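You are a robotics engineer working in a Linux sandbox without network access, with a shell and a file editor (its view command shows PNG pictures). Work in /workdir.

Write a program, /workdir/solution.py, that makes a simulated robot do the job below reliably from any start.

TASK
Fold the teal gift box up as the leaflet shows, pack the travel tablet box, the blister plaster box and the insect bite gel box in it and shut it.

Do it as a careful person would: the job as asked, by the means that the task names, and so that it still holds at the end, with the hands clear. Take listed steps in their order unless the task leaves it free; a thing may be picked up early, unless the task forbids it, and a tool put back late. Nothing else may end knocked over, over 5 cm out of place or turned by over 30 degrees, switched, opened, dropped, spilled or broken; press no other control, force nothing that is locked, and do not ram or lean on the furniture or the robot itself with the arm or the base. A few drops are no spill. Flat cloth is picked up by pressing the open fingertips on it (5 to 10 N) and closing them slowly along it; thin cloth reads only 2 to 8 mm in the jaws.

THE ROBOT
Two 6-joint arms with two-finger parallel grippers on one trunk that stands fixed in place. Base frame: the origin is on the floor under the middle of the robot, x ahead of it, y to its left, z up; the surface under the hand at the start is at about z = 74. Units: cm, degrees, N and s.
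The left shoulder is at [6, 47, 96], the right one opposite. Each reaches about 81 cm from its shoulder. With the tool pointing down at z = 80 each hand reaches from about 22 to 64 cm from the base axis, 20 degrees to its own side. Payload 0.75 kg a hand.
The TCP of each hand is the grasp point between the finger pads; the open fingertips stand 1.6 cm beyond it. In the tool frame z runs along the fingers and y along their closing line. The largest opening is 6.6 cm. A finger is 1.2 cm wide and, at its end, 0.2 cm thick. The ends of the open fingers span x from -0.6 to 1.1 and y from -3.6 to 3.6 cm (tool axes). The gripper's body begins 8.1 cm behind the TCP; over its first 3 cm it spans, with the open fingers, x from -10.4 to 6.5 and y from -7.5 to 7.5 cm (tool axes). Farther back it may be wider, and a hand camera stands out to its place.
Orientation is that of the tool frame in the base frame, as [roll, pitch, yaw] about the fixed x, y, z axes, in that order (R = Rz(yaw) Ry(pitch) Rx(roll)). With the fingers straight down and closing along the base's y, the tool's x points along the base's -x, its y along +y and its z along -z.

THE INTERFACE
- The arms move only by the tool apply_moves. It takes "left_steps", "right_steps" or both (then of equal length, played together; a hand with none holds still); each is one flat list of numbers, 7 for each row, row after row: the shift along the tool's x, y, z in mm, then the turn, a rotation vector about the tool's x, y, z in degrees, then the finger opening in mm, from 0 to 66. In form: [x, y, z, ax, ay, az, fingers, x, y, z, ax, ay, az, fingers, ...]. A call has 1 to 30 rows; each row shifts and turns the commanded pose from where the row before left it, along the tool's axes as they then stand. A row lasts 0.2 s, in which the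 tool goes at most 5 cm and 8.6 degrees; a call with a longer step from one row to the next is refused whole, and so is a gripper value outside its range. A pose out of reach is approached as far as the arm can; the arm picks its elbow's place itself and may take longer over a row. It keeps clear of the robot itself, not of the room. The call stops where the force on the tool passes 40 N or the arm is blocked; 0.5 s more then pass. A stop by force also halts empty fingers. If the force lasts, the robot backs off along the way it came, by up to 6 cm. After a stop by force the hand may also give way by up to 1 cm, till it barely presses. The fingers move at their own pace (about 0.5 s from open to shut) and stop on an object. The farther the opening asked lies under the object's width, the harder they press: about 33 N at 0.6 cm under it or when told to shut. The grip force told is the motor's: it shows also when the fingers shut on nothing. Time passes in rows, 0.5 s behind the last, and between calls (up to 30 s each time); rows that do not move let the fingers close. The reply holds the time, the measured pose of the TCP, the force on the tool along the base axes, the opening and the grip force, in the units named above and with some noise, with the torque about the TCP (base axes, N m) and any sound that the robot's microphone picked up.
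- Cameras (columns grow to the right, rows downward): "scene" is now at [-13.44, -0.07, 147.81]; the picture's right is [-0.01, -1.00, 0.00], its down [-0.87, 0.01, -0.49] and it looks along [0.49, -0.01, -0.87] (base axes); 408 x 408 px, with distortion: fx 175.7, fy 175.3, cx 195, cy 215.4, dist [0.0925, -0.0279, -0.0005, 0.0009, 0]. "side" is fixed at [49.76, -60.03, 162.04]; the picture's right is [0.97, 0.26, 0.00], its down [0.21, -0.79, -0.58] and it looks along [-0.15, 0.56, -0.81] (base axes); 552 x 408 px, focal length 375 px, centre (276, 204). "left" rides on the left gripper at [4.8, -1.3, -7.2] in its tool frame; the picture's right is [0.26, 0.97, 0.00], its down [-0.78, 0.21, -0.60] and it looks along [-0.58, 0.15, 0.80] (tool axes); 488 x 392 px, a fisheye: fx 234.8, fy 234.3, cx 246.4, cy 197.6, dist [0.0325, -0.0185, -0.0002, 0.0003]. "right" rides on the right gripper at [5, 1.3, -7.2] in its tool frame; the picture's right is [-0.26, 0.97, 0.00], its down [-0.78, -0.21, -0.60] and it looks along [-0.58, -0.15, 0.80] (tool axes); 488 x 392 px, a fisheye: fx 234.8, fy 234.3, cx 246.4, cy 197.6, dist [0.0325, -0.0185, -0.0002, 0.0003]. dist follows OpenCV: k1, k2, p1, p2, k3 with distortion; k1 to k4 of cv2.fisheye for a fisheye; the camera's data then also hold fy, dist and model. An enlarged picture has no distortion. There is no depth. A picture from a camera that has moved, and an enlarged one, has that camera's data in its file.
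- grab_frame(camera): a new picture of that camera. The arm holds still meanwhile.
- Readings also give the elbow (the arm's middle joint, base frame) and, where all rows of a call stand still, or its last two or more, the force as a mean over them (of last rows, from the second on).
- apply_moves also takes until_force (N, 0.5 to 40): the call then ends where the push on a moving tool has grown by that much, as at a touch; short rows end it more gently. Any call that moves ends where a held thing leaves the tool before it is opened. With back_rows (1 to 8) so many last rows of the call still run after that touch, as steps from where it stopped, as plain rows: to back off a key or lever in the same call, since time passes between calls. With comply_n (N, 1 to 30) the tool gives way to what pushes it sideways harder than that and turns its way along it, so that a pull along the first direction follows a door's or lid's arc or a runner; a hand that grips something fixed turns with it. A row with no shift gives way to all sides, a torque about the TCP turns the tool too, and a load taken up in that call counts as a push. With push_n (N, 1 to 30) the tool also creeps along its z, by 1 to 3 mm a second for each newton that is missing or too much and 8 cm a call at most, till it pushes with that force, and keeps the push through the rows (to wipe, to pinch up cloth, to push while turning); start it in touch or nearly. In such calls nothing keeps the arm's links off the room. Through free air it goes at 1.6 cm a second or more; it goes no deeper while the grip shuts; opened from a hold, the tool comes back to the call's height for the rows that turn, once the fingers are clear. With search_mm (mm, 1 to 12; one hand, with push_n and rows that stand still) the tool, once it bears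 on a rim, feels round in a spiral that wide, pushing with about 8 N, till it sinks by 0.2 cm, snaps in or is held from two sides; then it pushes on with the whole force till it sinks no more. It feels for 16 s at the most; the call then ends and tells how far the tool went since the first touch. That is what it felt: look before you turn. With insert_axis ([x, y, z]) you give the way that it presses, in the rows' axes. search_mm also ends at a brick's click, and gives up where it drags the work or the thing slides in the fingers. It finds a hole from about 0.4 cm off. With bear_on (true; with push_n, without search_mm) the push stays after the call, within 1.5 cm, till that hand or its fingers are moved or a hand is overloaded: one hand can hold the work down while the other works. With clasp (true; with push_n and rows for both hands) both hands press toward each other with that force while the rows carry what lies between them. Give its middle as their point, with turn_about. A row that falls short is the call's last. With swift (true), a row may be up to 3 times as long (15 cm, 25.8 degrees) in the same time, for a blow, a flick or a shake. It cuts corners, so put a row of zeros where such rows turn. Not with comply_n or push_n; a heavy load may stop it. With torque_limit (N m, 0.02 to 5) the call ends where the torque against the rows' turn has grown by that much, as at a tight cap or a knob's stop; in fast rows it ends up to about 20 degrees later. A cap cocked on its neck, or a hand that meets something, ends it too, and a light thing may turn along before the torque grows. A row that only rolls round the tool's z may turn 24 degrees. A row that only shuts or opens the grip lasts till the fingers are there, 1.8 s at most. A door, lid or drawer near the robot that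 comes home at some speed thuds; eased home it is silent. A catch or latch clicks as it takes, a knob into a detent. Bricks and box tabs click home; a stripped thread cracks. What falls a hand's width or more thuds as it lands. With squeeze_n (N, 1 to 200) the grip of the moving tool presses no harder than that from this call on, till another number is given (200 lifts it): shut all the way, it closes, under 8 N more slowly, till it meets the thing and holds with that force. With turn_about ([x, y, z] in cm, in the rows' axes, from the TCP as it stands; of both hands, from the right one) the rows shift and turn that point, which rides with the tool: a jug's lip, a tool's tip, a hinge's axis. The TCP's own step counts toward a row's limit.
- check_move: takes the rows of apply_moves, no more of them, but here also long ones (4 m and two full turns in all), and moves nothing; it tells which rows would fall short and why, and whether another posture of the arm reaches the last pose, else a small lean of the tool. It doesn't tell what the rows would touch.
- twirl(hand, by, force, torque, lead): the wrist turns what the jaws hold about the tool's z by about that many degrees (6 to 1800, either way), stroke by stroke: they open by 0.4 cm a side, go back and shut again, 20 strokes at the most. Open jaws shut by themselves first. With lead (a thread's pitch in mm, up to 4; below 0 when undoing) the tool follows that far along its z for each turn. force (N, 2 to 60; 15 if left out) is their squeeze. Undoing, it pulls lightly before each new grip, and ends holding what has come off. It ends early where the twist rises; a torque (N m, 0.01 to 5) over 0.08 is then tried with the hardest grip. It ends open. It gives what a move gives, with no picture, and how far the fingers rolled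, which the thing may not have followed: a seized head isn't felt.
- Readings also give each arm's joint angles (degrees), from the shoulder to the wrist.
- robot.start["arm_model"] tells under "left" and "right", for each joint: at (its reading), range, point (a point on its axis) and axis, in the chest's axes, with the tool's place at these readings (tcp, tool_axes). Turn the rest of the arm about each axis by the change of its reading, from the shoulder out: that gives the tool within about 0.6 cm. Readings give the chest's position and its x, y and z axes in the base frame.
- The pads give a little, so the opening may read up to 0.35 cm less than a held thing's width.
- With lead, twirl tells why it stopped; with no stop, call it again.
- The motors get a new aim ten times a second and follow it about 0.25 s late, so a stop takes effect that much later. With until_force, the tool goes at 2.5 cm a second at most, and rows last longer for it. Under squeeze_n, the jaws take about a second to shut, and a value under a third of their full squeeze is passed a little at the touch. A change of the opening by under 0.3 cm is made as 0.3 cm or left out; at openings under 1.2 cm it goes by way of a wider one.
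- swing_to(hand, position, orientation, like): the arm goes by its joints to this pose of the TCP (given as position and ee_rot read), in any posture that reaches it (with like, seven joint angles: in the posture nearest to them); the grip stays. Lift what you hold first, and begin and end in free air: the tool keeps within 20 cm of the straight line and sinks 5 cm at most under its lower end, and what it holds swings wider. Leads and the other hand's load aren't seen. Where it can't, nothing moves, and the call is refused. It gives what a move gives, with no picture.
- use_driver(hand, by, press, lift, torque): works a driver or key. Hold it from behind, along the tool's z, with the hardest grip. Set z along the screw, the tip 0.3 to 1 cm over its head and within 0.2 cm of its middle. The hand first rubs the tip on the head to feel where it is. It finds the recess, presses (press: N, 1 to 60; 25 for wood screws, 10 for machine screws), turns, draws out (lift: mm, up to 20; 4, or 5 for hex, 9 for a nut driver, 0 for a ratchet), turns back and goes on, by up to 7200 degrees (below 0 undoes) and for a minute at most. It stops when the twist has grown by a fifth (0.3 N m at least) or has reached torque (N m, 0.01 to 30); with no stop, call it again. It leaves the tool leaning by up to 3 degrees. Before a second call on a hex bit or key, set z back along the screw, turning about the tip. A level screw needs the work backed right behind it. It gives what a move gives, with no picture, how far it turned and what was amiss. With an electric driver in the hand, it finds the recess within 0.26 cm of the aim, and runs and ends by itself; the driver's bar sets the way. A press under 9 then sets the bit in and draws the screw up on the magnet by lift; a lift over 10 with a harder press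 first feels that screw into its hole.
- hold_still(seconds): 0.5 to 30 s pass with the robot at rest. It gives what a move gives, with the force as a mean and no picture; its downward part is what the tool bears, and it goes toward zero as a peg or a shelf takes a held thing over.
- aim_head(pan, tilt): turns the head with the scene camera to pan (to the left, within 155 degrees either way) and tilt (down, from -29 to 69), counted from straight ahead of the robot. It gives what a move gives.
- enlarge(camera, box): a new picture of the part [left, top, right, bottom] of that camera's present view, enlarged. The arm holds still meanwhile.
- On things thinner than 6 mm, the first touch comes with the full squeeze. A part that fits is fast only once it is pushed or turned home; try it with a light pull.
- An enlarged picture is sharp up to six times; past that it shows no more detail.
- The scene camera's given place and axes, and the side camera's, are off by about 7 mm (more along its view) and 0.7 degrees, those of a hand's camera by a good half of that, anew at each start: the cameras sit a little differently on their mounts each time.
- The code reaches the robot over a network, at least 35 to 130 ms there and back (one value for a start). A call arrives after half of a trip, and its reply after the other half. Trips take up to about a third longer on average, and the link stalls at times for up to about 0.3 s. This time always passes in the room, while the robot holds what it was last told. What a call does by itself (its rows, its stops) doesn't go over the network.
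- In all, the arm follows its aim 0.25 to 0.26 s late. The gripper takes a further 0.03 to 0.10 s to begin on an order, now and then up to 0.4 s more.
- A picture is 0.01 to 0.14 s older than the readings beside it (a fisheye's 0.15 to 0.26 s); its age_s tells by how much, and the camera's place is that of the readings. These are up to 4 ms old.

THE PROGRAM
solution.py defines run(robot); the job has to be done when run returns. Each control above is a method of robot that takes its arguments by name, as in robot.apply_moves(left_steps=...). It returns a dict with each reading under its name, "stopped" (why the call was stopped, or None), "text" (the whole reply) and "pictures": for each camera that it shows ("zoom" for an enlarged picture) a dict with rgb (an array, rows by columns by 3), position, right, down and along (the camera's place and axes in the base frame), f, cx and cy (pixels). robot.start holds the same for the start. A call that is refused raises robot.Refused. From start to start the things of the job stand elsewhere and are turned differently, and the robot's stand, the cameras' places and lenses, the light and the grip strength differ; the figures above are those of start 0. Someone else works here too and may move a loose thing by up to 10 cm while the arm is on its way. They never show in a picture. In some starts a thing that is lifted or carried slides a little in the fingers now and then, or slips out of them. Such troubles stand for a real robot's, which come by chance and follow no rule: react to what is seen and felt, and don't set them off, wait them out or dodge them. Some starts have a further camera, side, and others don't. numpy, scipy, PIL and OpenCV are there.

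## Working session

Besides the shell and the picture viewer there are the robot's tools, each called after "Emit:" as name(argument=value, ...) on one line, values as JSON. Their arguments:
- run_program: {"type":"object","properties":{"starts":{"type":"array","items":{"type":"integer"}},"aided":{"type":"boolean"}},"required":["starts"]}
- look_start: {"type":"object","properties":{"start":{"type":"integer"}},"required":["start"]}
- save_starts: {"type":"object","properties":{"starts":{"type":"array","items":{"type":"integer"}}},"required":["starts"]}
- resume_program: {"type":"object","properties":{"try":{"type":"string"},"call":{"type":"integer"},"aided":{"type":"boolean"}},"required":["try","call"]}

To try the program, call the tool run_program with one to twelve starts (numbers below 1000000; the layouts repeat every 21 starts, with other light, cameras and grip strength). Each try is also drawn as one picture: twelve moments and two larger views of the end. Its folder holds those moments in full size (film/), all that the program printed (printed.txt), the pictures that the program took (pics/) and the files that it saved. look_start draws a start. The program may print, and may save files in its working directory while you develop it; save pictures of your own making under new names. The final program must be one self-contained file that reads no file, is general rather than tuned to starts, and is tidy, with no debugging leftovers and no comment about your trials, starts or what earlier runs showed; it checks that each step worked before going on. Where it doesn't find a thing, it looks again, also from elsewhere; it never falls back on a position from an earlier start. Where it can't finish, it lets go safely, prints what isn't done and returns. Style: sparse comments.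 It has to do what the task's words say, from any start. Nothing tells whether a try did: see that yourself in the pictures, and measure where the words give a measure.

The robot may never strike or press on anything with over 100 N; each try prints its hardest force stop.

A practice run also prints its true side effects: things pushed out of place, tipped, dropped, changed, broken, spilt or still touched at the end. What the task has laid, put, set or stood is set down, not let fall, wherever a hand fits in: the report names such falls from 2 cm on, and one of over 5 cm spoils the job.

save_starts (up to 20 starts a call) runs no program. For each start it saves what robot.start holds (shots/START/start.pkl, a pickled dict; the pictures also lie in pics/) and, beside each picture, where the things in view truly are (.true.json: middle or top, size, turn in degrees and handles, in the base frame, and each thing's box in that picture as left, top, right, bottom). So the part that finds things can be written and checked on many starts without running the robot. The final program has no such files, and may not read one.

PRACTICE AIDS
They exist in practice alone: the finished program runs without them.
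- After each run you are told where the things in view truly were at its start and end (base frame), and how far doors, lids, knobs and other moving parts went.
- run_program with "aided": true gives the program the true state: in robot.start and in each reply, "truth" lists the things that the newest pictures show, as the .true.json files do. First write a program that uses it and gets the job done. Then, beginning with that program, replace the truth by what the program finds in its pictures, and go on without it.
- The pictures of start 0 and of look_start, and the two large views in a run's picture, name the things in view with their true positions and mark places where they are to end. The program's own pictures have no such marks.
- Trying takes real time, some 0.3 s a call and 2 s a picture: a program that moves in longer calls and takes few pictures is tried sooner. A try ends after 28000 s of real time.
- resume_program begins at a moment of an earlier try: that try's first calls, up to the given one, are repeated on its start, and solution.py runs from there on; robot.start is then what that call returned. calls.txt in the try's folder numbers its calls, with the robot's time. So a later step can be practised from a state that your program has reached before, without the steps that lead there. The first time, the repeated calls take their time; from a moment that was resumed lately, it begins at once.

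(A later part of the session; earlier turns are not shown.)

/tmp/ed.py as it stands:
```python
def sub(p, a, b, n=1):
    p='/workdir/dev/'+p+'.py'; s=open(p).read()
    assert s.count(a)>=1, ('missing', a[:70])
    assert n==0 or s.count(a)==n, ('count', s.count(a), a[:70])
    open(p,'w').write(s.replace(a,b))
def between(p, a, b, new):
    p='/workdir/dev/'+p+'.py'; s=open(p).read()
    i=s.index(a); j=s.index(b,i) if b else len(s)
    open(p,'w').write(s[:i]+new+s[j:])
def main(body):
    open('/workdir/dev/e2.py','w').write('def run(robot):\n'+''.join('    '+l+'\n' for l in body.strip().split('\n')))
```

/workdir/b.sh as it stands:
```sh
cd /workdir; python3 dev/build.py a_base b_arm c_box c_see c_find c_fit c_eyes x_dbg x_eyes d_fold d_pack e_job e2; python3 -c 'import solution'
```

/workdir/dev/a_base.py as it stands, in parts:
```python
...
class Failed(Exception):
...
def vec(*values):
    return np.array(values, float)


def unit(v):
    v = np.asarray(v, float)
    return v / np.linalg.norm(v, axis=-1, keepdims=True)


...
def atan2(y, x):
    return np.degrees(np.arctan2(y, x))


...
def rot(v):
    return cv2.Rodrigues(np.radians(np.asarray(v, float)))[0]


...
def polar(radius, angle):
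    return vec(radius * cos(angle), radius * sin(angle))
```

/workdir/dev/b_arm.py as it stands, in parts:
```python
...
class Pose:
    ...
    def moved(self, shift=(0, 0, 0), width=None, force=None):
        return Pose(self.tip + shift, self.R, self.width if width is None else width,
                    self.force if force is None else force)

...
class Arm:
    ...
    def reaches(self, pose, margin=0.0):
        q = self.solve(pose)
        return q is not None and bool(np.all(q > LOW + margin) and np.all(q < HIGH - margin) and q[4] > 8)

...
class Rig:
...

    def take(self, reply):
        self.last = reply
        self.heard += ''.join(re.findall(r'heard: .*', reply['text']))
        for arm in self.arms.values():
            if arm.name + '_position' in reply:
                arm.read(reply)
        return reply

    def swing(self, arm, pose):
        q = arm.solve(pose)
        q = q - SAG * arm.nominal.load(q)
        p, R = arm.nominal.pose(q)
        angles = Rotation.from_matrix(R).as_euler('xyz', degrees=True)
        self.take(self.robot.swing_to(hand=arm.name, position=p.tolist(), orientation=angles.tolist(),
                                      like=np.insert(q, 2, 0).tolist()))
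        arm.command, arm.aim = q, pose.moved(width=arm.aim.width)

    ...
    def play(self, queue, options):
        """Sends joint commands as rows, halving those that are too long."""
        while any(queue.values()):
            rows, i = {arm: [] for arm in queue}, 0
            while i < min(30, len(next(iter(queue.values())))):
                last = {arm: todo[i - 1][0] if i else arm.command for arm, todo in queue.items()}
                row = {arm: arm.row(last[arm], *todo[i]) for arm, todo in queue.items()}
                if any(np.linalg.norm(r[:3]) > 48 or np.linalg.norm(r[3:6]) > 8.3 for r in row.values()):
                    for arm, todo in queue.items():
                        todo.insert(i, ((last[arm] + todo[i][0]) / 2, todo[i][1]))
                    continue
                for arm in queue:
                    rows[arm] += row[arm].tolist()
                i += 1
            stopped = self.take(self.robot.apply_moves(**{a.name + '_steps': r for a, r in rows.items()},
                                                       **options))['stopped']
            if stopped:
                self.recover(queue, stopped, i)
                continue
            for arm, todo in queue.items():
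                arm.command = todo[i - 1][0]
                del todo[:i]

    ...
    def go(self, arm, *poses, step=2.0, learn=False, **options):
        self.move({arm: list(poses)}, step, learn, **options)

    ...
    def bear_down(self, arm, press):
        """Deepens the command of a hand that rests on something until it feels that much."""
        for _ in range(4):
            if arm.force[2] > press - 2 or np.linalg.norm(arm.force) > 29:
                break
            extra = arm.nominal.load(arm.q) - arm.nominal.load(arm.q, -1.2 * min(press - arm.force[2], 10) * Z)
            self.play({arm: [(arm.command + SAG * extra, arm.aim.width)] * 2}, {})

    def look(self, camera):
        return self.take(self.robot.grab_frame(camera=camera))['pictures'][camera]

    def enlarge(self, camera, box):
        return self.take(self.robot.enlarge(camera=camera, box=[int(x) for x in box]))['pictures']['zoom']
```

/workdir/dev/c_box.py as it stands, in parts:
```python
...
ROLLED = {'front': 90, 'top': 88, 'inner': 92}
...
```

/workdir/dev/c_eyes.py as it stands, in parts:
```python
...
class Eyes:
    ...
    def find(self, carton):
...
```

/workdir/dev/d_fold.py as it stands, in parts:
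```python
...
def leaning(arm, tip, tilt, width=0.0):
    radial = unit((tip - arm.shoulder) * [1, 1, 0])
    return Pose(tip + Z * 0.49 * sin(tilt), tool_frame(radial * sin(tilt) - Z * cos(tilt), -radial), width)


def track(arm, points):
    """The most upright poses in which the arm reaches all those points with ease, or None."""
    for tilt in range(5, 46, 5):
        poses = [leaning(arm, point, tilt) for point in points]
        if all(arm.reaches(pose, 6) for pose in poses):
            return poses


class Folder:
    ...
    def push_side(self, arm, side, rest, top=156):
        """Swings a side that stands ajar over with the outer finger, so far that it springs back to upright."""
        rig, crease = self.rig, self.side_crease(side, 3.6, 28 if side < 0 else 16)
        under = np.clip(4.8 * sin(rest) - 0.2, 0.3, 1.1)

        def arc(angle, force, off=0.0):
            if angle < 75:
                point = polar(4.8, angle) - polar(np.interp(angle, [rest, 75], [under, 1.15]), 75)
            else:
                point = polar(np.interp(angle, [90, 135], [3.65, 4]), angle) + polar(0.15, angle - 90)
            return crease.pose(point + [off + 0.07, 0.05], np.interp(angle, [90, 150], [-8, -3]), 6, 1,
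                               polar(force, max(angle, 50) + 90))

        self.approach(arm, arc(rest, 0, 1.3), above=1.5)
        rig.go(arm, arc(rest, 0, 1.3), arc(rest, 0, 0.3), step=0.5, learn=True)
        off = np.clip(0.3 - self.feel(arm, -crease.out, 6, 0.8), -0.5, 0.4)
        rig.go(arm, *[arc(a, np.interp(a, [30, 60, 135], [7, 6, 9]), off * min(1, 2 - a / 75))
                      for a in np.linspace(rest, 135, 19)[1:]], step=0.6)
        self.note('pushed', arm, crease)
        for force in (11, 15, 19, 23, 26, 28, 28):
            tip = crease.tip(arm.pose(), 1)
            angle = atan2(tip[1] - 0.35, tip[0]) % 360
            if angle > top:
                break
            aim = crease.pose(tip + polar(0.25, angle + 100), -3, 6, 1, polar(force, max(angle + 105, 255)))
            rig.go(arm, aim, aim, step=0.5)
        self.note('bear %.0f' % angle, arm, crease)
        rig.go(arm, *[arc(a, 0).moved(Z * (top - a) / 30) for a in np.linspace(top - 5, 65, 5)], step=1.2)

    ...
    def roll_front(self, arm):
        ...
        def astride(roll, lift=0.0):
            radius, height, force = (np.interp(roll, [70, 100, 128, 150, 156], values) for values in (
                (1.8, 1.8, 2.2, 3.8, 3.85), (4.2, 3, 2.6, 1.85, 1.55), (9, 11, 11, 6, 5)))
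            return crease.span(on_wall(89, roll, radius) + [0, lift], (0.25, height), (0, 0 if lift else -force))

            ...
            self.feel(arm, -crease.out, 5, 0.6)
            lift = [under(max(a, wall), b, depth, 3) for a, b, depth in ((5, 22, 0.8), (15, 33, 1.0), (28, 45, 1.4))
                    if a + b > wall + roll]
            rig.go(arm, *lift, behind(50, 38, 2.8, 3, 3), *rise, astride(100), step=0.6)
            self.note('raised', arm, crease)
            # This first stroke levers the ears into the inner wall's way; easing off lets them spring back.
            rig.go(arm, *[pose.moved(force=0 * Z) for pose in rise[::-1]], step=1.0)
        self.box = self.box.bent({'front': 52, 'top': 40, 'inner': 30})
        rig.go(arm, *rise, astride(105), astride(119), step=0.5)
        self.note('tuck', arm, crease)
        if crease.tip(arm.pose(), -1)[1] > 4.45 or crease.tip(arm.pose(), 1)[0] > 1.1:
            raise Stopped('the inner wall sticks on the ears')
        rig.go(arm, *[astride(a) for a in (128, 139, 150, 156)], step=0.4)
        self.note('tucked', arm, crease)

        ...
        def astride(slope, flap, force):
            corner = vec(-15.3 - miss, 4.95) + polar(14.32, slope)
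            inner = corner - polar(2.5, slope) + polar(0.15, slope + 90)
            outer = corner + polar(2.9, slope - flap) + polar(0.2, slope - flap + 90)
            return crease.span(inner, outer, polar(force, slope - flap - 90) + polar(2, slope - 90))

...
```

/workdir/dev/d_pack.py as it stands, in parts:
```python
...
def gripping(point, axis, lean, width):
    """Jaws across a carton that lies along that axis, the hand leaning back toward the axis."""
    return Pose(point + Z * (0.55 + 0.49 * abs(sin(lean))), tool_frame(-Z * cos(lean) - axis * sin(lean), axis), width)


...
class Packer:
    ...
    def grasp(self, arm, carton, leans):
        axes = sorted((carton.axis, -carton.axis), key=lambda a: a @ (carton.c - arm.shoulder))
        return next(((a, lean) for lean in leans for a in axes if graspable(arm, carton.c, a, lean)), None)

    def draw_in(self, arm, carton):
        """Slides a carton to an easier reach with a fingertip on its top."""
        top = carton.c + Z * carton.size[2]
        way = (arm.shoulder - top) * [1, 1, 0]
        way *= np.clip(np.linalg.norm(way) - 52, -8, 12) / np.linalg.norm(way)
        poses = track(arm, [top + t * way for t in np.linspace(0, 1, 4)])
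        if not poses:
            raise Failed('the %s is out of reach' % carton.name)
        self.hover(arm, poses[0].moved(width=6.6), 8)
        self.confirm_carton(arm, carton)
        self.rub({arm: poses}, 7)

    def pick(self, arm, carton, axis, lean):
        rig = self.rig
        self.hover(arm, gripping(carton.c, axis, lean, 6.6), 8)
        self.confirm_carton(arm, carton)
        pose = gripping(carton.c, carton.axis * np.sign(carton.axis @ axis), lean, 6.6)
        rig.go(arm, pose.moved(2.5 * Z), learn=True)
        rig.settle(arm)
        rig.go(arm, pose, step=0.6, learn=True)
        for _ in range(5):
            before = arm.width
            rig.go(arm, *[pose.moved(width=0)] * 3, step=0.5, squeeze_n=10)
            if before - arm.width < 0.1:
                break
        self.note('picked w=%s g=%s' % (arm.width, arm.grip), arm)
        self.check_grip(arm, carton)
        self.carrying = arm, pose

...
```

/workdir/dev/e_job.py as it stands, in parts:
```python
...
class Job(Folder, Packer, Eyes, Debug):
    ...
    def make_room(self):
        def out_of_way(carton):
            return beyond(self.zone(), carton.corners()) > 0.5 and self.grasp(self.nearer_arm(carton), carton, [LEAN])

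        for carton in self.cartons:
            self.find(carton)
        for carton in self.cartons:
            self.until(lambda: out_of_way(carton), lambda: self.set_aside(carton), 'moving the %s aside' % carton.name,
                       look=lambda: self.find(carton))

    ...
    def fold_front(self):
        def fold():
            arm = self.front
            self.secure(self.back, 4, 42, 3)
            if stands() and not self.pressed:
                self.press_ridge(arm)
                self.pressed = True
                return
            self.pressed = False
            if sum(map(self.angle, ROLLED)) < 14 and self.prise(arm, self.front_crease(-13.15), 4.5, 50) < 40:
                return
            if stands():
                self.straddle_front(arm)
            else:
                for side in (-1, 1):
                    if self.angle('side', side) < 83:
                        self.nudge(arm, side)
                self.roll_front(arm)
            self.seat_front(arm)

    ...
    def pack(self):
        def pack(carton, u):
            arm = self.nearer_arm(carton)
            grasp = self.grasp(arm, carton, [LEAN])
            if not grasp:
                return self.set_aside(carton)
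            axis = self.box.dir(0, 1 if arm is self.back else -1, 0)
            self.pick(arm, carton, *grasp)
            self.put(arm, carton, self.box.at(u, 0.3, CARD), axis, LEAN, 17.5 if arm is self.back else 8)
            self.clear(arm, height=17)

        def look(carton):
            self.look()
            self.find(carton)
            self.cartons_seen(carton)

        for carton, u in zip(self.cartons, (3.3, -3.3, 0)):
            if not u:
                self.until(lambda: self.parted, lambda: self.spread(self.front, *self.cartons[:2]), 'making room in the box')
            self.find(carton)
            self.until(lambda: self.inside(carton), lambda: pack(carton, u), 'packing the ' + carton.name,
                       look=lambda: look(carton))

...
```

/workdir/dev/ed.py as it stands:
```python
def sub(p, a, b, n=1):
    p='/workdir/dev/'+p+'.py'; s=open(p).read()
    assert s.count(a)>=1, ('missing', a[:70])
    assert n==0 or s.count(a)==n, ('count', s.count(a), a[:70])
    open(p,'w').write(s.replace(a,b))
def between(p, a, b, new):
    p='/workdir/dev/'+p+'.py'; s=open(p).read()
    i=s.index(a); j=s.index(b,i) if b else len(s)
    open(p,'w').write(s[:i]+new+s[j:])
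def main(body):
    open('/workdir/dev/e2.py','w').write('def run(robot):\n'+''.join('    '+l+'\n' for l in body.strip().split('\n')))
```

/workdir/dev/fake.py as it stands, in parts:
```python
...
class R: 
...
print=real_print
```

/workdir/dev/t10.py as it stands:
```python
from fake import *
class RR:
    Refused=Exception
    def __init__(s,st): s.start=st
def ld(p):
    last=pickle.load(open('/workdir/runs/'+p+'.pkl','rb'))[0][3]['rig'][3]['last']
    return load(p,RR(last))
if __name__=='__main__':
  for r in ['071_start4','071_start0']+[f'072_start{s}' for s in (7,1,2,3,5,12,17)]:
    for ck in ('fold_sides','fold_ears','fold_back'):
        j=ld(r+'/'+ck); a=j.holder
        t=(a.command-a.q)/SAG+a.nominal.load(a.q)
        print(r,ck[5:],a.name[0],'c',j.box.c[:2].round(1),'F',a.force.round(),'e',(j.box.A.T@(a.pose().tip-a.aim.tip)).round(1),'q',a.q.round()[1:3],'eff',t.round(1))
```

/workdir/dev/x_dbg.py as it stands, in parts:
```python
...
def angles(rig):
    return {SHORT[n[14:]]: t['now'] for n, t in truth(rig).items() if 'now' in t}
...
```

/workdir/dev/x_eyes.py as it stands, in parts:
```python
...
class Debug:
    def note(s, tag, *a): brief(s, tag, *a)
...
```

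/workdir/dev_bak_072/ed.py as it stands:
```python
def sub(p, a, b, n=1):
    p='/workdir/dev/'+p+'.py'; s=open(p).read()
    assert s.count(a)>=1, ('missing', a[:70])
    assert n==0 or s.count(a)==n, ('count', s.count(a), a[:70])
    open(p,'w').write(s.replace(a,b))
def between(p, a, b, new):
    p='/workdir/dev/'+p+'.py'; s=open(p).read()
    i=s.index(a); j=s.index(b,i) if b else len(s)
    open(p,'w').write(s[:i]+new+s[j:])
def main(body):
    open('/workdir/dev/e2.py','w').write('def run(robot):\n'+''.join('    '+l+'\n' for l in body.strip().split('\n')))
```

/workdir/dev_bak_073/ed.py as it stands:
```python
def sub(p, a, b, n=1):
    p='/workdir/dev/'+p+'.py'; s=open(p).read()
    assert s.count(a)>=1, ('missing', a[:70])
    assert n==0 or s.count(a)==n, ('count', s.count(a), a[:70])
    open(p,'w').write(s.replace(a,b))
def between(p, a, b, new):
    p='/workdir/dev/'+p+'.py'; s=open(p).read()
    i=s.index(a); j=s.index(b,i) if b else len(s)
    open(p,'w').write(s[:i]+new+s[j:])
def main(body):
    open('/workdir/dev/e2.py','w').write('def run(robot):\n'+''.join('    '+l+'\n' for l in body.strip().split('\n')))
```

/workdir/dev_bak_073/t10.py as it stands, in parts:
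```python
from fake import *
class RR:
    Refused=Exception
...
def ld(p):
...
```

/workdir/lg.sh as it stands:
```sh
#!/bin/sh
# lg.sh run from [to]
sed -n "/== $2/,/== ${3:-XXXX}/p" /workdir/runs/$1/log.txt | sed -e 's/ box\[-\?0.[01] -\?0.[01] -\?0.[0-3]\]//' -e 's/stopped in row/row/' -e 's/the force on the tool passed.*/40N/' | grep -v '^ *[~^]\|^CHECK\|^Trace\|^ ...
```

```bash
cd /workdir/dev && cat > p_tmp.py <<'E'
from ed import *
sub('d_fold', '''def track(arm, points):
    """The most upright poses in which the arm reaches all those points with ease, or None."""
    for tilt in range(5, 46, 5):
        poses = [leaning(arm, point, tilt) for point in points]
        if all(arm.reaches(pose, 6) for pose in poses):''', '''def track(arm, points, margin=6):
    """The most upright poses in which the arm reaches all those points, or None."""
    for tilt in range(5, 51, 5):
        poses = [leaning(arm, point, tilt) for point in points]
        if all(arm.reaches(pose, margin) for pose in poses):''')
sub('d_pack', '''        poses = track(arm, [top + t * way for t in np.linspace(0, 1, 4)])
''', '''        strokes = (track(arm, [top + 0.6 * unit(way) + t * way for t in np.linspace(0, share, 4)], margin)
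                   for margin in (6, 2) for share in (1, 0.6, 0.3))
        poses = next(filter(None, strokes), None)
''')
sub('d_pack', '''        pose = gripping(carton.c, carton.axis * np.sign(carton.axis @ axis), lean, 6.6)
''', '''        width = carton.size[1] + 1.4 if np.linalg.norm(carton.c - self.box.c) < 8 else 6.6
        pose = gripping(carton.c, carton.axis * np.sign(carton.axis @ axis), lean, width)
''')
sub('e_job', "'moving the %s aside' % carton.name,\n                       look=lambda: self.find(carton))", "'moving the %s aside' % carton.name,\n                       8, lambda: self.find(carton))")
sub('e_job', "'packing the ' + carton.name,\n                       look=lambda: look(carton))", "'packing the ' + carton.name, 8,\n                       lambda: look(carton))")
sub('e_job', "sum(map(self.angle, ROLLED)) < 14", "sum(map(self.angle, ROLLED)) < 10")
sub('d_fold', '''        for force in (11, 15, 19, 23, 26, 28, 28):
            tip = crease.tip(arm.pose(), 1)
            angle = atan2(tip[1] - 0.35, tip[0]) % 360
            if angle > top:
                break
            aim = crease.pose(tip + polar(0.25, angle + 100), -3, 6, 1, polar(force, max(angle + 105, 255)))
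            rig.go(arm, aim, aim, step=0.5)
        self.note('bear %.0f' % angle, arm, crease)
''', '''        for force in (11, 15, 19, 23, 26, 28):
            tip = crease.tip(arm.pose(), 1)
            angle = atan2(tip[1] - 0.35, tip[0]) % 360
            if angle > top:
                break
            aim = crease.pose(tip + polar(0.25, angle + 100), -3, 6, 1, polar(force, max(angle + 105, 255)))
            rig.go(arm, aim, aim, step=0.5)
        else:
            self.note('prebear %.0f' % angle, arm, crease)
            rig.bear_down(arm, 27)
        self.note('bear %.0f' % angle, arm, crease)
''')
sub('d_fold', '''        rig.go(arm, *rise, astride(105), astride(119), step=0.5)
''', '''        inward = -crease.out * min(0.15 + 0.1 * self.attempt, 0.4)
        rig.go(arm, *rise, astride(105).moved(inward), astride(119).moved(inward), step=0.5)
''')
E
python3 p_tmp.py; sh ../b.sh; cd ..; for s in 8 10 13 14 15 18 20 28; do ./lg.sh 073_start$s fold_front fold_back | grep '^seat\|^tucked\|ridge' | sed -e 's/F=.*\]//; s/(.*)//; s/box\[.*\]//' | tr -s ' ' | tr '\n' '|'; echo; done; grep CHECK runs/073_start19/log.txt
```

```text
tucked FW=89 IW=57 WT=97 w=2.45 g=3 |seat 2 IW=63 WT=96 w=2.07 g=31 |seat -4 IW=94 RS=88 WT=76 w=1.39 g=30 |seat -9 FW=90 IW=109 WT=69 w=1.05 g=20 |seat -8 IW=108 WT=72 w=0.99 g=30 |seat 0 IW=100 WT=81 w=0.82 g=30 heard: click, click|seat 7 FW=90 IW=97 WT=83 w=0.92 g=31 |ridge FW=90 IW=90 WT=89 |
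tucked FW=89 IW=59 WT=97 lfe=90 w=2.54 g=1 |seat 2 IW=66 WT=94 w=2.02 g=33 |seat -4 IW=100 LS=88 RS=89 WT=73 w=1.24 g=32 |seat -8 IW=107 WT=74 w=0.97 g=24 |seat 0 IW=99 WT=81 w=0.84 g=33 heard: click, click|seat 7 FW=90 IW=98 WT=83 w=0.89 g=33 |ridge IW=89 WT=90 |
tucked FW=89 IW=57 RS=90 WT=97 rfe=90 w=2.59 g=1 |seat 2 IW=64 WT=96 rfe=90 w=2.09 g=24 |seat -4 IW=94 RS=89 WT=76 w=1.44 g=21 |seat -9 FW=90 IW=106 WT=70 w=1.15 g=14 |seat -8 IW=107 w=1.08 g=24 |seat 0 IW=108 w=0.96 g=24 |seat 7 FW=90 IW=101 WT=79 w=0.91 g=24 |seat 13 IW=100 WT=80 w=1.18 g=24 heard: click, click|ridge IW=89 WT=90 |
tucked FW=89 IW=56 WT=97 w=2.44 g=5 |seat 2 IW=65 WT=94 w=2.04 g=33 |seat -4 FW=89 IW=90 RS=89 WT=78 w=1.47 g=33 |seat -9 FW=90 IW=110 WT=69 w=1.02 g=25 |seat -8 IW=108 WT=72 w=0.97 g=23 |seat 0 IW=100 WT=81 w=0.82 g=32 heard: click, click|seat 7 FW=90 IW=99 WT=82 w=0.9 g=33 |ridge IW=89 WT=91 |
tucked IW=58 WT=97 w=2.38 g=3 |seat 2 FW=90 IW=70 RS=89 WT=90 w=2.05 g=32 |seat -4 FW=89 IW=100 LS=89 RS=88 WT=72 w=1.23 g=28 |seat -8 IW=108 w=0.95 g=32 |seat 0 IW=100 WT=81 w=0.85 g=29 heard: click, click|seat 7 FW=90 IW=98 WT=83 w=0.9 g=31 |ridge IW=88 WT=91 |
tucked FW=89 IW=59 RS=90 WT=97 rfe=90 w=2.49 g=1 |seat 2 FW=90 IW=72 RS=89 WT=89 w=2.07 g=32 |seat -4 IW=108 RS=88 WT=72 w=0.87 g=30 |seat -8 IW=109 WT=71 w=0.95 g=33 |seat 0 IW=100 WT=80 w=0.84 g=30 heard: click, click|seat 7 FW=90 IW=99 WT=81 w=0.9 g=32 |ridge IW=90 WT=90 |
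tucked IW=57 LS=90 RS=90 WT=97 lfe=90 rfe=90 w=2.7 g=1 |seat 2 FW=89 IW=64 WT=95 w=2.06 g=29 |seat -4 IW=93 RS=89 WT=77 w=1.42 g=28 |seat -9 FW=90 IW=110 WT=70 w=1.03 g=18 |seat -8 WT=71 w=1.0 g=18 |seat 0 IW=100 WT=80 w=0.84 g=25 heard: click, click|seat 7 IW=99 WT=82 w=0.91 g=28 |ridge IW=89 WT=90 |
tucked FW=88 IW=53 LS=90 RS=90 WT=97 rfe=90 w=2.62 g=1 |seat 2 IW=63 WT=96 w=2.02 g=21 |seat -4 IW=68 WT=93 w=1.89 g=18 |seat -9 IW=76 WT=87 w=1.76 g=15 |seat -14 IW=81 WT=84 w=1.69 g=14 |seat -19 IW=84 WT=82 w=1.73 g=15 |tucked FW=89 IW=70 WT=86 rfe=90 w=2.5 g=2 |seat 2 FW=90 IW=79 WT=84 w=1.95 g=20 |seat -4 IW=106 RS=88 WT=70 w=1.11 g=20 |seat -8 IW=108 WT=72 w=0.99 g=19 |seat 0 IW=100 WT=80 w=0.85 g=16 heard: click, click|seat 7 FW=90 w=0.93 g=17 |ridge IW=88 WT=91 |
CHECKPOINT setup call 39
CHECKPOINT make_room call 79
CHECKPOINT centre_blank call 97
CHECKPOINT fold_sides call 181
CHECKPOINT fold_ears call 240
```

```bash
cd /workdir/dev && cat > p_tmp.py <<'E'
from ed import *
sub('b_arm', '''    def take(self, reply):
        self.last = reply
''', '''    def call(self, control, **arguments):
        try:
            return self.take(getattr(self.robot, control)(**arguments))
        except self.robot.Refused as refusal:
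            raise Failed(str(refusal))

    def take(self, reply):
        self.last = reply
''')
sub('b_arm', '''        self.take(self.robot.swing_to(hand=arm.name, position=p.tolist(), orientation=angles.tolist(),
                                      like=np.insert(q, 2, 0).tolist()))
''', '''        self.call('swing_to', hand=arm.name, position=p.tolist(), orientation=angles.tolist(),
                  like=np.insert(q, 2, 0).tolist())
''')
sub('b_arm', '''            stopped = self.take(self.robot.apply_moves(**{a.name + '_steps': r for a, r in rows.items()},
                                                       **options))['stopped']
''', '''            stopped = self.call('apply_moves', **{a.name + '_steps': r for a, r in rows.items()}, **options)['stopped']
''')
sub('b_arm', "self.take(self.robot.grab_frame(camera=camera))", "self.call('grab_frame', camera=camera)")
sub('b_arm', "self.take(self.robot.enlarge(camera=camera, box=[int(x) for x in box]))", "self.call('enlarge', camera=camera, box=[int(x) for x in box])")
E
python3 p_tmp.py; sh ../b.sh; cat > t13.py <<'E'
from t10 import *
job=ld('073_start16/setup'); c=job.cartons[1]; arm=job.rig.arms['left']
for p in ((69.4,16.2),(66,18),(63,19),(73,16),(75,20),(20,47),(28,47)):
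    c.c=vec(*p,74); c.axis=rot(Z*-66)@X
    top=c.c+Z*1.7; way=(arm.shoulder-top)*[1,1,0]; d=np.linalg.norm(way); way*=np.clip(d-52,-8,12)/d
    s=next(filter(None,(track(arm,[top+0.6*unit(way)+t*way for t in np.linspace(0,share,4)],m) for m in (6,2) for share in (1,.6,.3))),None)
    print(p,round(d,1),job.grasp(arm,c,(22,12,2,32)),s and (np.linalg.norm(s[0].tip-s[-1].tip).round(1),np.degrees(np.arccos(-s[0].R[2,2])).round(),arm.reaches(s[0].moved(6*Z),2)))
E
python3 t13.py
```

```text
(69.4, 16.2) 70.5 None (np.float64(12.0), np.float64(35.0), True)
(66, 18) 66.6 None (np.float64(12.0), np.float64(25.0), True)
(63, 19) 63.5 (array([-0.41,  0.91, -0.  ]), 22) (np.float64(11.5), np.float64(15.0), True)
(73, 16) 73.8 None (np.float64(7.2), np.float64(45.0), True)
(75, 20) 74.1 None None
(20, 47) 14.0 (array([-0.41,  0.91, -0.  ]), 22) (np.float64(8.0), np.float64(5.0), True)
(28, 47) 22.0 (array([-0.41,  0.91, -0.  ]), 22) (np.float64(8.0), np.float64(5.0), True)
```

Emit:
run_program(starts=[16,19,37,21,23,24,25,26,30,32,33,38], aided=true)

```text
start 16: the program ran to its end; ended at 1148 s after 568 calls; force stops 0; side effects: none; picture: runs/074_start16/film.png
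truly, at the start (base frame, cm): teal gift box middle [45.5, -2.2, 74.1], turned -179.0 degrees; travel tablet box middle [44.4, 32.6, 74.9], turned -141.0 degrees; teal gift box inside top [45.5, -2.3, 74.3], turned -179.0 degrees; blister plaster box middle [69.4, 16.2, 74.8], turned -66.0 degrees; insect bite gel box middle [60.0, -39.3, 75.0], turned -90.0 degrees; teal gift box inner wall middle [45.2, 13.3, 74.1], turned to 0.0 degrees (shut 90.0, open 0.0); teal gift box wall top middle [45.3, 10.6, 74.1], turned to -0.0 degrees (shut 90.0, open 0.0); teal gift box right front ear middle [34.3, 7.9, 74.1], turned to -0.0 degrees (shut 90.0, open 0.0); teal gift box front wall middle [45.3, 7.9, 74.1], turned to -0.0 degrees (shut 90.0, open 0.0); teal gift box right side middle [34.4, -2.4, 74.1], turned to -0.0 degrees (shut 90.0, open 0.0); teal gift box left front ear middle [56.4, 8.3, 74.1], turned to -0.0 degrees (shut 90.0, open 0.0); teal gift box left side middle [56.6, -2.0, 74.1], turned to 0.0 degrees (shut 90.0, open 0.0); teal gift box right back ear middle [34.6, -12.4, 74.1], turned to 0.0 degrees (shut 90.0, open 0.0); teal gift box back wall middle [45.7, -12.2, 74.1], turned to -0.0 degrees (shut 90.0, open 0.0); teal gift box right lid wing middle [35.8, -22.3, 74.1], turned to 0.0 degrees (shut 90.0, open 0.0); teal gift box left back ear middle [56.7, -12.0, 74.1], turned to 0.0 degrees (shut 90.0, open 0.0)
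truly, at the end (base frame, cm): teal gift box middle [43.9, 3.8, 74.1], turned 176.0 degrees; teal gift box inside top [43.9, 3.6, 74.3], turned 176.0 degrees; blister plaster box middle [48.1, 2.8, 75.1], turned -94.0 degrees; insect bite gel box middle [43.5, 3.4, 75.3], turned -94.0 degrees; face cream pot middle [52.7, 71.7, 110.9], turned -81.0 degrees; teal gift box wall top middle [44.5, 11.1, 78.9], turned to 91.5 degrees (shut 90.0, open 0.0); teal gift box front wall middle [44.5, 11.4, 76.6], turned to 89.5 degrees (shut 90.0, open 0.0); teal gift box inner wall middle [44.4, 10.8, 76.6], turned to 89.0 degrees (shut 90.0, open 0.0); teal gift box lid flap middle [44.4, 10.3, 76.9], turned to 85.4 degrees (shut 90.0, open 0.0); teal gift box left front ear middle [50.2, 10.7, 76.6], turned to 89.6 degrees (shut 90.0, open 0.0); teal gift box right side middle [35.3, 4.4, 76.6], turned to 89.4 degrees (shut 90.0, open 0.0); teal gift box right lid wing middle [35.9, 4.0, 77.1], turned to 94.7 degrees (shut 90.0, open 0.0); teal gift box back wall middle [43.4, -4.0, 76.6], turned to 87.4 degrees (shut 90.0, open 0.0); teal gift box lid middle [43.9, 3.1, 78.9], turned to 92.8 degrees (shut 90.0, open 0.0)
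truly, parts that move: teal gift box inner wall turns from 90 (shut) to 0 (open) degrees: 0 at the start, 0 to 111.1 on the way, 89 at the end; teal gift box wall top turns from 90 (shut) to 0 (open) degrees: -0 at the start, -0 to 97.5 on the way, 91.5 at the end; teal gift box right front ear turns from 90 (shut) to 0 (open) degrees: -0 at the start, -29.2 to 172 on the way, 89.6 at the end; teal gift box front wall turns from 90 (shut) to 0 (open) degrees: -0 at the start, -0.1 to 90.6 on the way, 89.5 at the end; teal gift box right side turns from 90 (shut) to 0 (open) degrees: -0 at the start, -0 to 147.3 on the way, 89.4 at the end; teal gift box left front ear turns from 90 (shut) to 0 (open) degrees: -0 at the start, -72.7 to 162.2 on the way, 89.6 at the end; teal gift box left side turns from 90 (shut) to 0 (open) degrees: 0 at the start, 0 to 159.2 on the way, 89.8 at the end; teal gift box right back ear turns from 90 (shut) to 0 (open) degrees: 0 at the start, -29.2 to 164.8 on the way, 89.4 at the end
{'FW': 90, 'WT': 88, 'IW': 92, 'BW': 88, 'LID': 96, 'FL': 63, 's-': 90, 'e--': 90, 'e-+': 90, 'w-': 97, 's+': 90, 'e+-': 90, 'e++': 90, 'w+': 97} calls 568

start 19: the program ran to its end; ended at 903 s after 436 calls; force stops 5, the hardest at 48 N; side effects: travel box is still touched; picture: runs/074_start19/film.png
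truly, at the start (base frame, cm): teal gift box middle [39.5, 0.3, 74.1], turned -151.0 degrees; travel tablet box middle [40.7, 24.6, 74.9], turned -54.0 degrees; teal gift box inside top [39.6, 0.2, 74.3], turned -151.0 degrees; blister plaster box middle [55.4, 32.5, 74.8], turned 143.0 degrees; insect bite gel box middle [51.2, -42.7, 75.0], turned -169.0 degrees; teal gift box right side middle [29.9, -5.1, 74.1], turned to 0.0 degrees (shut 90.0, open 0.0); teal gift box right back ear middle [34.8, -13.9, 74.1], turned to 0.0 degrees (shut 90.0, open 0.0); teal gift box inner wall middle [31.9, 13.8, 74.1], turned to 0.0 degrees (shut 90.0, open 0.0); teal gift box wall top middle [33.2, 11.5, 74.1], turned to -0.0 degrees (shut 90.0, open 0.0); teal gift box right front ear middle [24.9, 3.8, 74.1], turned to -0.0 degrees (shut 90.0, open 0.0); teal gift box front wall middle [34.6, 9.1, 74.1], turned to -0.0 degrees (shut 90.0, open 0.0); teal gift box back wall middle [44.5, -8.5, 74.1], turned to -0.0 degrees (shut 90.0, open 0.0); teal gift box right lid wing middle [40.6, -22.0, 74.1], turned to 0.0 degrees (shut 90.0, open 0.0); teal gift box left front ear middle [44.1, 14.7, 74.1], turned to -0.0 degrees (shut 90.0, open 0.0); teal gift box lid middle [49.2, -16.8, 74.1], turned to 0.0 degrees (shut 90.0, open 0.0); teal gift box left side middle [49.2, 5.7, 74.1], turned to 0.0 degrees (shut 90.0, open 0.0)
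truly, at the end (base frame, cm): teal gift box middle [41.9, 2.3, 74.1], turned 177.0 degrees; travel tablet box middle [40.2, 29.8, 74.9], turned -1.0 degrees; teal gift box inside top [41.9, 2.1, 74.3], turned 177.0 degrees; blister plaster box middle [55.4, 32.5, 74.8], turned 143.0 degrees; insect bite gel box middle [52.3, -36.6, 75.5], turned -168.0 degrees; teal gift box inner wall middle [42.2, 9.2, 76.6], turned to 88.4 degrees (shut 90.0, open 0.0); teal gift box front wall middle [42.3, 9.9, 76.6], turned to 89.4 degrees (shut 90.0, open 0.0); teal gift box wall top middle [42.2, 9.6, 78.9], turned to 90.8 degrees (shut 90.0, open 0.0); teal gift box left side middle [50.6, 1.9, 76.6], turned to 89.5 degrees (shut 90.0, open 0.0); teal gift box left back ear middle [47.6, -5.2, 76.6], turned to 91.9 degrees (shut 90.0, open 0.0); teal gift box left front ear middle [48.0, 9.3, 76.6], turned to 89.6 degrees (shut 90.0, open 0.0); teal gift box right side middle [33.3, 2.6, 76.6], turned to 90.8 degrees (shut 90.0, open 0.0); teal gift box right front ear middle [36.6, 9.8, 76.5], turned to 89.6 degrees (shut 90.0, open 0.0); teal gift box right back ear middle [35.7, -4.8, 76.5], turned to 90.1 degrees (shut 90.0, open 0.0); teal gift box back wall middle [41.5, -7.7, 75.0], turned to 20.7 degrees (shut 90.0, open 0.0); teal gift box lid middle [41.1, -16.9, 77.3], turned to -9.2 degrees (shut 90.0, open 0.0)
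truly, parts that move: teal gift box right side turns from 90 (shut) to 0 (open) degrees: 0 at the start, 0 to 160.1 on the way, 90.8 at the end; teal gift box right back ear turns from 90 (shut) to 0 (open) degrees: 0 at the start, -75.6 to 170.3 on the way, 90.1 at the end; teal gift box inner wall turns from 90 (shut) to 0 (open) degrees: 0 at the start, -0.1 to 108.9 on the way, 88.4 at the end; teal gift box wall top turns from 90 (shut) to 0 (open) degrees: -0 at the start, -0 to 97.9 on the way, 90.8 at the end; teal gift box right front ear turns from 90 (shut) to 0 (open) degrees: -0 at the start, -75.6 to 162.5 on the way, 89.6 at the end; teal gift box front wall turns from 90 (shut) to 0 (open) degrees: -0 at the start, -0.1 to 90.5 on the way, 89.4 at the end; teal gift box back wall turns from 90 (shut) to 0 (open) degrees: -0 at the start, -0 to 81.8 on the way, 20.7 at the end; teal gift box right lid wing turns from 90 (shut) to 0 (open) degrees: 0 at the start, 0 to 119.9 on the way, 119.9 at the end
fold_lid <run_path>.Failed: bending the wings and the flap of the lid
{'FW': 90, 'WT': 88, 'IW': 92, 'BW': 14, 'LID': 0, 'FL': -15, 's-': 90, 'e--': 90, 'e-+': 90, 'w-': 97, 's+': 90, 'e+-': 90, 'e++': 90, 'w+': 63} calls 436

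start 37: the program ran to its end; ended at 1219 s after 596 calls; force stops 0; side effects: none; picture: runs/074_start37/film.png
truly, at the start (base frame, cm): teal gift box middle [45.5, -2.2, 74.1], turned -179.0 degrees; travel tablet box middle [44.4, 32.6, 74.9], turned -141.0 degrees; teal gift box inside top [45.5, -2.3, 74.3], turned -179.0 degrees; blister plaster box middle [69.4, 16.2, 74.8], turned -66.0 degrees; insect bite gel box middle [60.0, -39.3, 75.0], turned -90.0 degrees; teal gift box inner wall middle [45.2, 13.3, 74.1], turned to 0.0 degrees (shut 90.0, open 0.0); teal gift box wall top middle [45.3, 10.6, 74.1], turned to -0.0 degrees (shut 90.0, open 0.0); teal gift box front wall middle [45.3, 7.9, 74.1], turned to -0.0 degrees (shut 90.0, open 0.0); teal gift box right front ear middle [34.3, 7.9, 74.1], turned to -0.0 degrees (shut 90.0, open 0.0); teal gift box right back ear middle [34.6, -12.4, 74.1], turned to 0.0 degrees (shut 90.0, open 0.0); teal gift box right lid wing middle [35.8, -22.3, 74.1], turned to 0.0 degrees (shut 90.0, open 0.0); teal gift box left front ear middle [56.4, 8.3, 74.1], turned to -0.0 degrees (shut 90.0, open 0.0); teal gift box right side middle [34.4, -2.4, 74.1], turned to -0.0 degrees (shut 90.0, open 0.0); teal gift box back wall middle [45.7, -12.2, 74.1], turned to -0.0 degrees (shut 90.0, open 0.0); teal gift box lid middle [45.8, -21.8, 74.1], turned to 0.0 degrees (shut 90.0, open 0.0); teal gift box lid flap middle [46.0, -30.9, 74.1], turned to 0.0 degrees (shut 90.0, open 0.0)
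truly, at the end (base frame, cm): teal gift box middle [43.3, 5.0, 74.1], turned 177.0 degrees; travel tablet box middle [38.4, 4.5, 75.2], turned 85.0 degrees; teal gift box inside top [43.3, 4.8, 74.3], turned 177.0 degrees; blister plaster box middle [47.8, 3.7, 75.1], turned -95.0 degrees; insect bite gel box middle [43.1, 4.6, 75.3], turned -93.0 degrees; face cream pot middle [52.7, 71.7, 110.9], turned -81.0 degrees; teal gift box wall top middle [43.8, 12.3, 78.9], turned to 94.1 degrees (shut 90.0, open 0.0); teal gift box right front ear middle [38.1, 12.6, 76.5], turned to 89.6 degrees (shut 90.0, open 0.0); teal gift box front wall middle [43.8, 12.6, 76.6], turned to 89.5 degrees (shut 90.0, open 0.0); teal gift box inner wall middle [43.8, 12.0, 76.5], turned to 86.4 degrees (shut 90.0, open 0.0); teal gift box lid flap middle [43.7, 11.5, 76.9], turned to 85.4 degrees (shut 90.0, open 0.0); teal gift box left front ear middle [49.4, 11.9, 76.5], turned to 89.6 degrees (shut 90.0, open 0.0); teal gift box right side middle [34.7, 5.5, 76.6], turned to 90.4 degrees (shut 90.0, open 0.0); teal gift box right lid wing middle [35.3, 5.0, 77.1], turned to 94.1 degrees (shut 90.0, open 0.0); teal gift box lid middle [43.3, 4.2, 78.9], turned to 92.8 degrees (shut 90.0, open 0.0)
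truly, parts that move: teal gift box inner wall turns from 90 (shut) to 0 (open) degrees: 0 at the start, 0 to 111.8 on the way, 86.4 at the end; teal gift box wall top turns from 90 (shut) to 0 (open) degrees: -0 at the start, -0.1 to 97.3 on the way, 94.1 at the end; teal gift box front wall turns from 90 (shut) to 0 (open) degrees: -0 at the start, -0.1 to 90.6 on the way, 89.5 at the end; teal gift box right front ear turns from 90 (shut) to 0 (open) degrees: -0 at the start, -69.9 to 171 on the way, 89.6 at the end; teal gift box right back ear turns from 90 (shut) to 0 (open) degrees: 0 at the start, -69.8 to 159.1 on the way, 89.4 at the end; teal gift box right lid wing turns from 90 (shut) to 0 (open) degrees: 0 at the start, 0 to 172 on the way, 94.1 at the end; teal gift box left front ear turns from 90 (shut) to 0 (open) degrees: -0 at the start, -72.1 to 165.7 on the way, 89.6 at the end; teal gift box right side turns from 90 (shut) to 0 (open) degrees: -0 at the start, -0 to 158.4 on the way, 90.4 at the end
{'FW': 90, 'WT': 88, 'IW': 92, 'BW': 90, 'LID': 91, 'FL': 61, 's-': 90, 'e--': 90, 'e-+': 90, 'w-': 97, 's+': 90, 'e+-': 90, 'e++': 90, 'w+': 97} calls 596

start 21: the program ran to its end; ended at 1063 s after 524 calls; force stops 0; side effects: none; picture: runs/074_start21/film.png
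truly, at the start (base frame, cm): teal gift box middle [38.7, 1.0, 74.1], turned 152.0 degrees; travel tablet box middle [56.6, 23.7, 74.9], turned -24.0 degrees; teal gift box inside top [38.7, 0.9, 74.3], turned 152.0 degrees; blister plaster box middle [52.3, 39.0, 74.8], turned 78.0 degrees; insect bite gel box middle [39.5, -39.9, 75.0], turned -15.0 degrees; teal gift box left back ear middle [43.9, -13.0, 74.1], turned to 0.0 degrees (shut 90.0, open 0.0); teal gift box back wall middle [34.1, -7.9, 74.1], turned to -0.0 degrees (shut 90.0, open 0.0); teal gift box left lid wing middle [38.3, -21.3, 74.1], turned to 0.0 degrees (shut 90.0, open 0.0); teal gift box lid middle [29.6, -16.3, 74.1], turned to -0.0 degrees (shut 90.0, open 0.0); teal gift box left side middle [48.5, -4.1, 74.1], turned to 0.0 degrees (shut 90.0, open 0.0); teal gift box lid flap middle [25.4, -24.4, 74.1], turned to 0.0 degrees (shut 90.0, open 0.0); teal gift box right back ear middle [24.3, -2.7, 74.1], turned to 0.0 degrees (shut 90.0, open 0.0); teal gift box right lid wing middle [20.6, -11.9, 74.1], turned to 0.0 degrees (shut 90.0, open 0.0); teal gift box right front ear middle [33.7, 15.2, 74.1], turned to -0.0 degrees (shut 90.0, open 0.0); teal gift box right side middle [28.9, 6.2, 74.1], turned to 0.0 degrees (shut 90.0, open 0.0); teal gift box left front ear middle [53.3, 4.9, 74.1], turned to -0.0 degrees (shut 90.0, open 0.0)
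truly, at the end (base frame, cm): teal gift box middle [41.7, 3.1, 74.1], turned 176.0 degrees; travel tablet box middle [36.9, 3.1, 75.2], turned -94.0 degrees; teal gift box inside top [41.7, 2.9, 74.3], turned 176.0 degrees; blister plaster box middle [46.1, 2.6, 75.1], turned -94.0 degrees; insect bite gel box middle [41.4, 2.9, 75.3], turned 86.0 degrees; teal gift box wall top middle [42.2, 10.4, 78.9], turned to 90.9 degrees (shut 90.0, open 0.0); teal gift box right front ear middle [36.5, 10.8, 76.5], turned to 89.6 degrees (shut 90.0, open 0.0); teal gift box front wall middle [42.2, 10.8, 76.6], turned to 89.4 degrees (shut 90.0, open 0.0); teal gift box inner wall middle [42.2, 10.1, 76.6], turned to 89.6 degrees (shut 90.0, open 0.0); teal gift box lid flap middle [42.1, 9.6, 77.0], turned to 85.5 degrees (shut 90.0, open 0.0); teal gift box left front ear middle [47.9, 10.1, 76.6], turned to 89.6 degrees (shut 90.0, open 0.0); face cream pot middle [42.7, 81.7, 110.9], turned -81.0 degrees; teal gift box back wall middle [41.2, -4.7, 76.6], turned to 87.4 degrees (shut 90.0, open 0.0); camomile tea box middle [42.5, -84.5, 84.0], turned -90.0 degrees; teal gift box right back ear middle [35.3, -3.9, 76.5], turned to 89.4 degrees (shut 90.0, open 0.0); teal gift box right side middle [33.1, 3.6, 76.6], turned to 90.1 degrees (shut 90.0, open 0.0)
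truly, parts that move: teal gift box left back ear turns from 90 (shut) to 0 (open) degrees: 0 at the start, -64.9 to 170.2 on the way, 89.4 at the end; teal gift box back wall turns from 90 (shut) to 0 (open) degrees: -0 at the start, -0 to 90.6 on the way, 87.4 at the end; teal gift box left lid wing turns from 90 (shut) to 0 (open) degrees: 0 at the start, -0.3 to 172 on the way, 94.4 at the end; teal gift box lid turns from 90 (shut) to 0 (open) degrees: -0 at the start, -8.1 to 92.7 on the way, 92.7 at the end; teal gift box left side turns from 90 (shut) to 0 (open) degrees: 0 at the start, 0 to 157.9 on the way, 89.3 at the end; teal gift box lid flap turns from 90 (shut) to 0 (open) degrees: 0 at the start, -26.3 to 103.7 on the way, 85.5 at the end; teal gift box right back ear turns from 90 (shut) to 0 (open) degrees: 0 at the start, -72.1 to 168.3 on the way, 89.4 at the end; teal gift box right lid wing turns from 90 (shut) to 0 (open) degrees: 0 at the start, 0 to 172 on the way, 93.8 at the end
{'FW': 90, 'WT': 88, 'IW': 92, 'BW': 88, 'LID': 96, 'FL': 58, 's-': 90, 'e--': 90, 'e-+': 90, 'w-': 97, 's+': 90, 'e+-': 90, 'e++': 90, 'w+': 97} calls 524

start 23: the program ran to its end; ended at 1283 s after 631 calls; force stops 0; side effects: none; picture: runs/074_start23/film.png
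truly, at the start (base frame, cm): teal gift box middle [46.1, -2.9, 74.1], turned -172.0 degrees; travel tablet box middle [46.4, 24.7, 74.9], turned -97.0 degrees; teal gift box inside top [46.1, -3.1, 74.3], turned -172.0 degrees; blister plaster box middle [56.5, 35.2, 74.8], turned 12.0 degrees; insect bite gel box middle [62.9, -39.7, 75.0], turned 103.0 degrees; teal gift box right back ear middle [36.5, -14.4, 74.1], turned to 0.0 degrees (shut 90.0, open 0.0); teal gift box right side middle [35.1, -4.4, 74.1], turned to 0.0 degrees (shut 90.0, open 0.0); teal gift box right lid wing middle [38.9, -24.0, 74.1], turned to 0.0 degrees (shut 90.0, open 0.0); teal gift box back wall middle [47.4, -12.9, 74.1], turned to -0.0 degrees (shut 90.0, open 0.0); teal gift box right front ear middle [33.7, 5.7, 74.1], turned to -0.0 degrees (shut 90.0, open 0.0); teal gift box inner wall middle [43.9, 12.5, 74.1], turned to 0.0 degrees (shut 90.0, open 0.0); teal gift box wall top middle [44.3, 9.8, 74.1], turned to -0.0 degrees (shut 90.0, open 0.0); teal gift box lid middle [48.8, -22.3, 74.1], turned to 0.0 degrees (shut 90.0, open 0.0); teal gift box front wall middle [44.7, 7.1, 74.1], turned to -0.0 degrees (shut 90.0, open 0.0); teal gift box left back ear middle [58.4, -11.3, 74.1], turned to 0.0 degrees (shut 90.0, open 0.0); teal gift box left side middle [57.0, -1.4, 74.1], turned to 0.0 degrees (shut 90.0, open 0.0)
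truly, at the end (base frame, cm): teal gift box middle [41.7, 2.6, 74.1], turned 178.0 degrees; travel tablet box middle [36.7, 2.5, 75.2], turned -93.0 degrees; teal gift box inside top [41.7, 2.5, 74.3], turned 178.0 degrees; blister plaster box middle [46.1, 2.1, 75.1], turned -93.0 degrees; insect bite gel box middle [41.4, 2.0, 75.3], turned -92.0 degrees; teal gift box wall top middle [41.9, 10.0, 79.0], turned to 90.5 degrees (shut 90.0, open 0.0); face cream pot middle [47.7, 76.7, 110.9], turned -81.0 degrees; teal gift box right front ear middle [36.2, 10.2, 76.6], turned to 89.6 degrees (shut 90.0, open 0.0); teal gift box front wall middle [41.9, 10.3, 76.6], turned to 89.5 degrees (shut 90.0, open 0.0); teal gift box inner wall middle [41.9, 9.7, 76.6], turned to 90.1 degrees (shut 90.0, open 0.0); teal gift box lid flap middle [41.9, 9.2, 77.0], turned to 85.5 degrees (shut 90.0, open 0.0); teal gift box left front ear middle [47.6, 9.8, 76.5], turned to 89.6 degrees (shut 90.0, open 0.0); teal gift box back wall middle [41.4, -5.1, 76.6], turned to 87.4 degrees (shut 90.0, open 0.0); teal gift box right back ear middle [35.5, -4.5, 76.6], turned to 89.4 degrees (shut 90.0, open 0.0)
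truly, parts that move: teal gift box right back ear turns from 90 (shut) to 0 (open) degrees: 0 at the start, -32.8 to 163.8 on the way, 89.4 at the end; teal gift box right side turns from 90 (shut) to 0 (open) degrees: 0 at the start, 0 to 148.1 on the way, 89.2 at the end; teal gift box right lid wing turns from 90 (shut) to 0 (open) degrees: 0 at the start, 0 to 172 on the way, 94.3 at the end; teal gift box back wall turns from 90 (shut) to 0 (open) degrees: -0 at the start, -0 to 90.5 on the way, 87.4 at the end; teal gift box right front ear turns from 90 (shut) to 0 (open) degrees: -0 at the start, -32.8 to 167.5 on the way, 89.6 at the end; teal gift box inner wall turns from 90 (shut) to 0 (open) degrees: 0 at the start, 0 to 108 on the way, 90.1 at the end; teal gift box wall top turns from 90 (shut) to 0 (open) degrees: -0 at the start, -0.2 to 97.9 on the way, 90.5 at the end; teal gift box lid turns from 90 (shut) to 0 (open) degrees: 0 at the start, -9.7 to 92.7 on the way, 92.7 at the end
{'FW': 90, 'WT': 88, 'IW': 92, 'BW': 89, 'LID': 95, 'FL': 59, 's-': 90, 'e--': 90, 'e-+': 90, 'w-': 97, 's+': 90, 'e+-': 90, 'e++': 90, 'w+': 97} calls 631

start 24: the program ran to its end; ended at 1113 s after 543 calls; force stops 2, the hardest at 45 N; side effects: none; picture: runs/074_start24/film.png
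truly, at the start (base frame, cm): teal gift box middle [49.6, 5.2, 74.1], turned 169.0 degrees; travel tablet box middle [47.6, 35.7, 74.9], turned 79.0 degrees; teal gift box inside top [49.5, 5.0, 74.3], turned 169.0 degrees; blister plaster box middle [66.0, 35.6, 74.8], turned -155.0 degrees; insect bite gel box middle [61.5, -34.4, 75.0], turned -118.0 degrees; teal gift box right front ear middle [40.7, 17.4, 74.1], turned to -0.0 degrees (shut 90.0, open 0.0); teal gift box inner wall middle [52.6, 20.4, 74.1], turned to 0.0 degrees (shut 90.0, open 0.0); teal gift box wall top middle [52.0, 17.8, 74.1], turned to -0.0 degrees (shut 90.0, open 0.0); teal gift box front wall middle [51.5, 15.1, 74.1], turned to -0.0 degrees (shut 90.0, open 0.0); teal gift box right side middle [38.7, 7.3, 74.1], turned to 0.0 degrees (shut 90.0, open 0.0); teal gift box right back ear middle [36.8, -2.5, 74.1], turned to 0.0 degrees (shut 90.0, open 0.0); teal gift box right lid wing middle [35.9, -12.4, 74.1], turned to 0.0 degrees (shut 90.0, open 0.0); teal gift box left front ear middle [62.4, 13.1, 74.1], turned to -0.0 degrees (shut 90.0, open 0.0); teal gift box back wall middle [47.6, -4.7, 74.1], turned to -0.0 degrees (shut 90.0, open 0.0); teal gift box lid middle [45.8, -14.1, 74.1], turned to 0.0 degrees (shut 90.0, open 0.0); teal gift box lid flap middle [44.0, -23.0, 74.1], turned to 0.0 degrees (shut 90.0, open 0.0)
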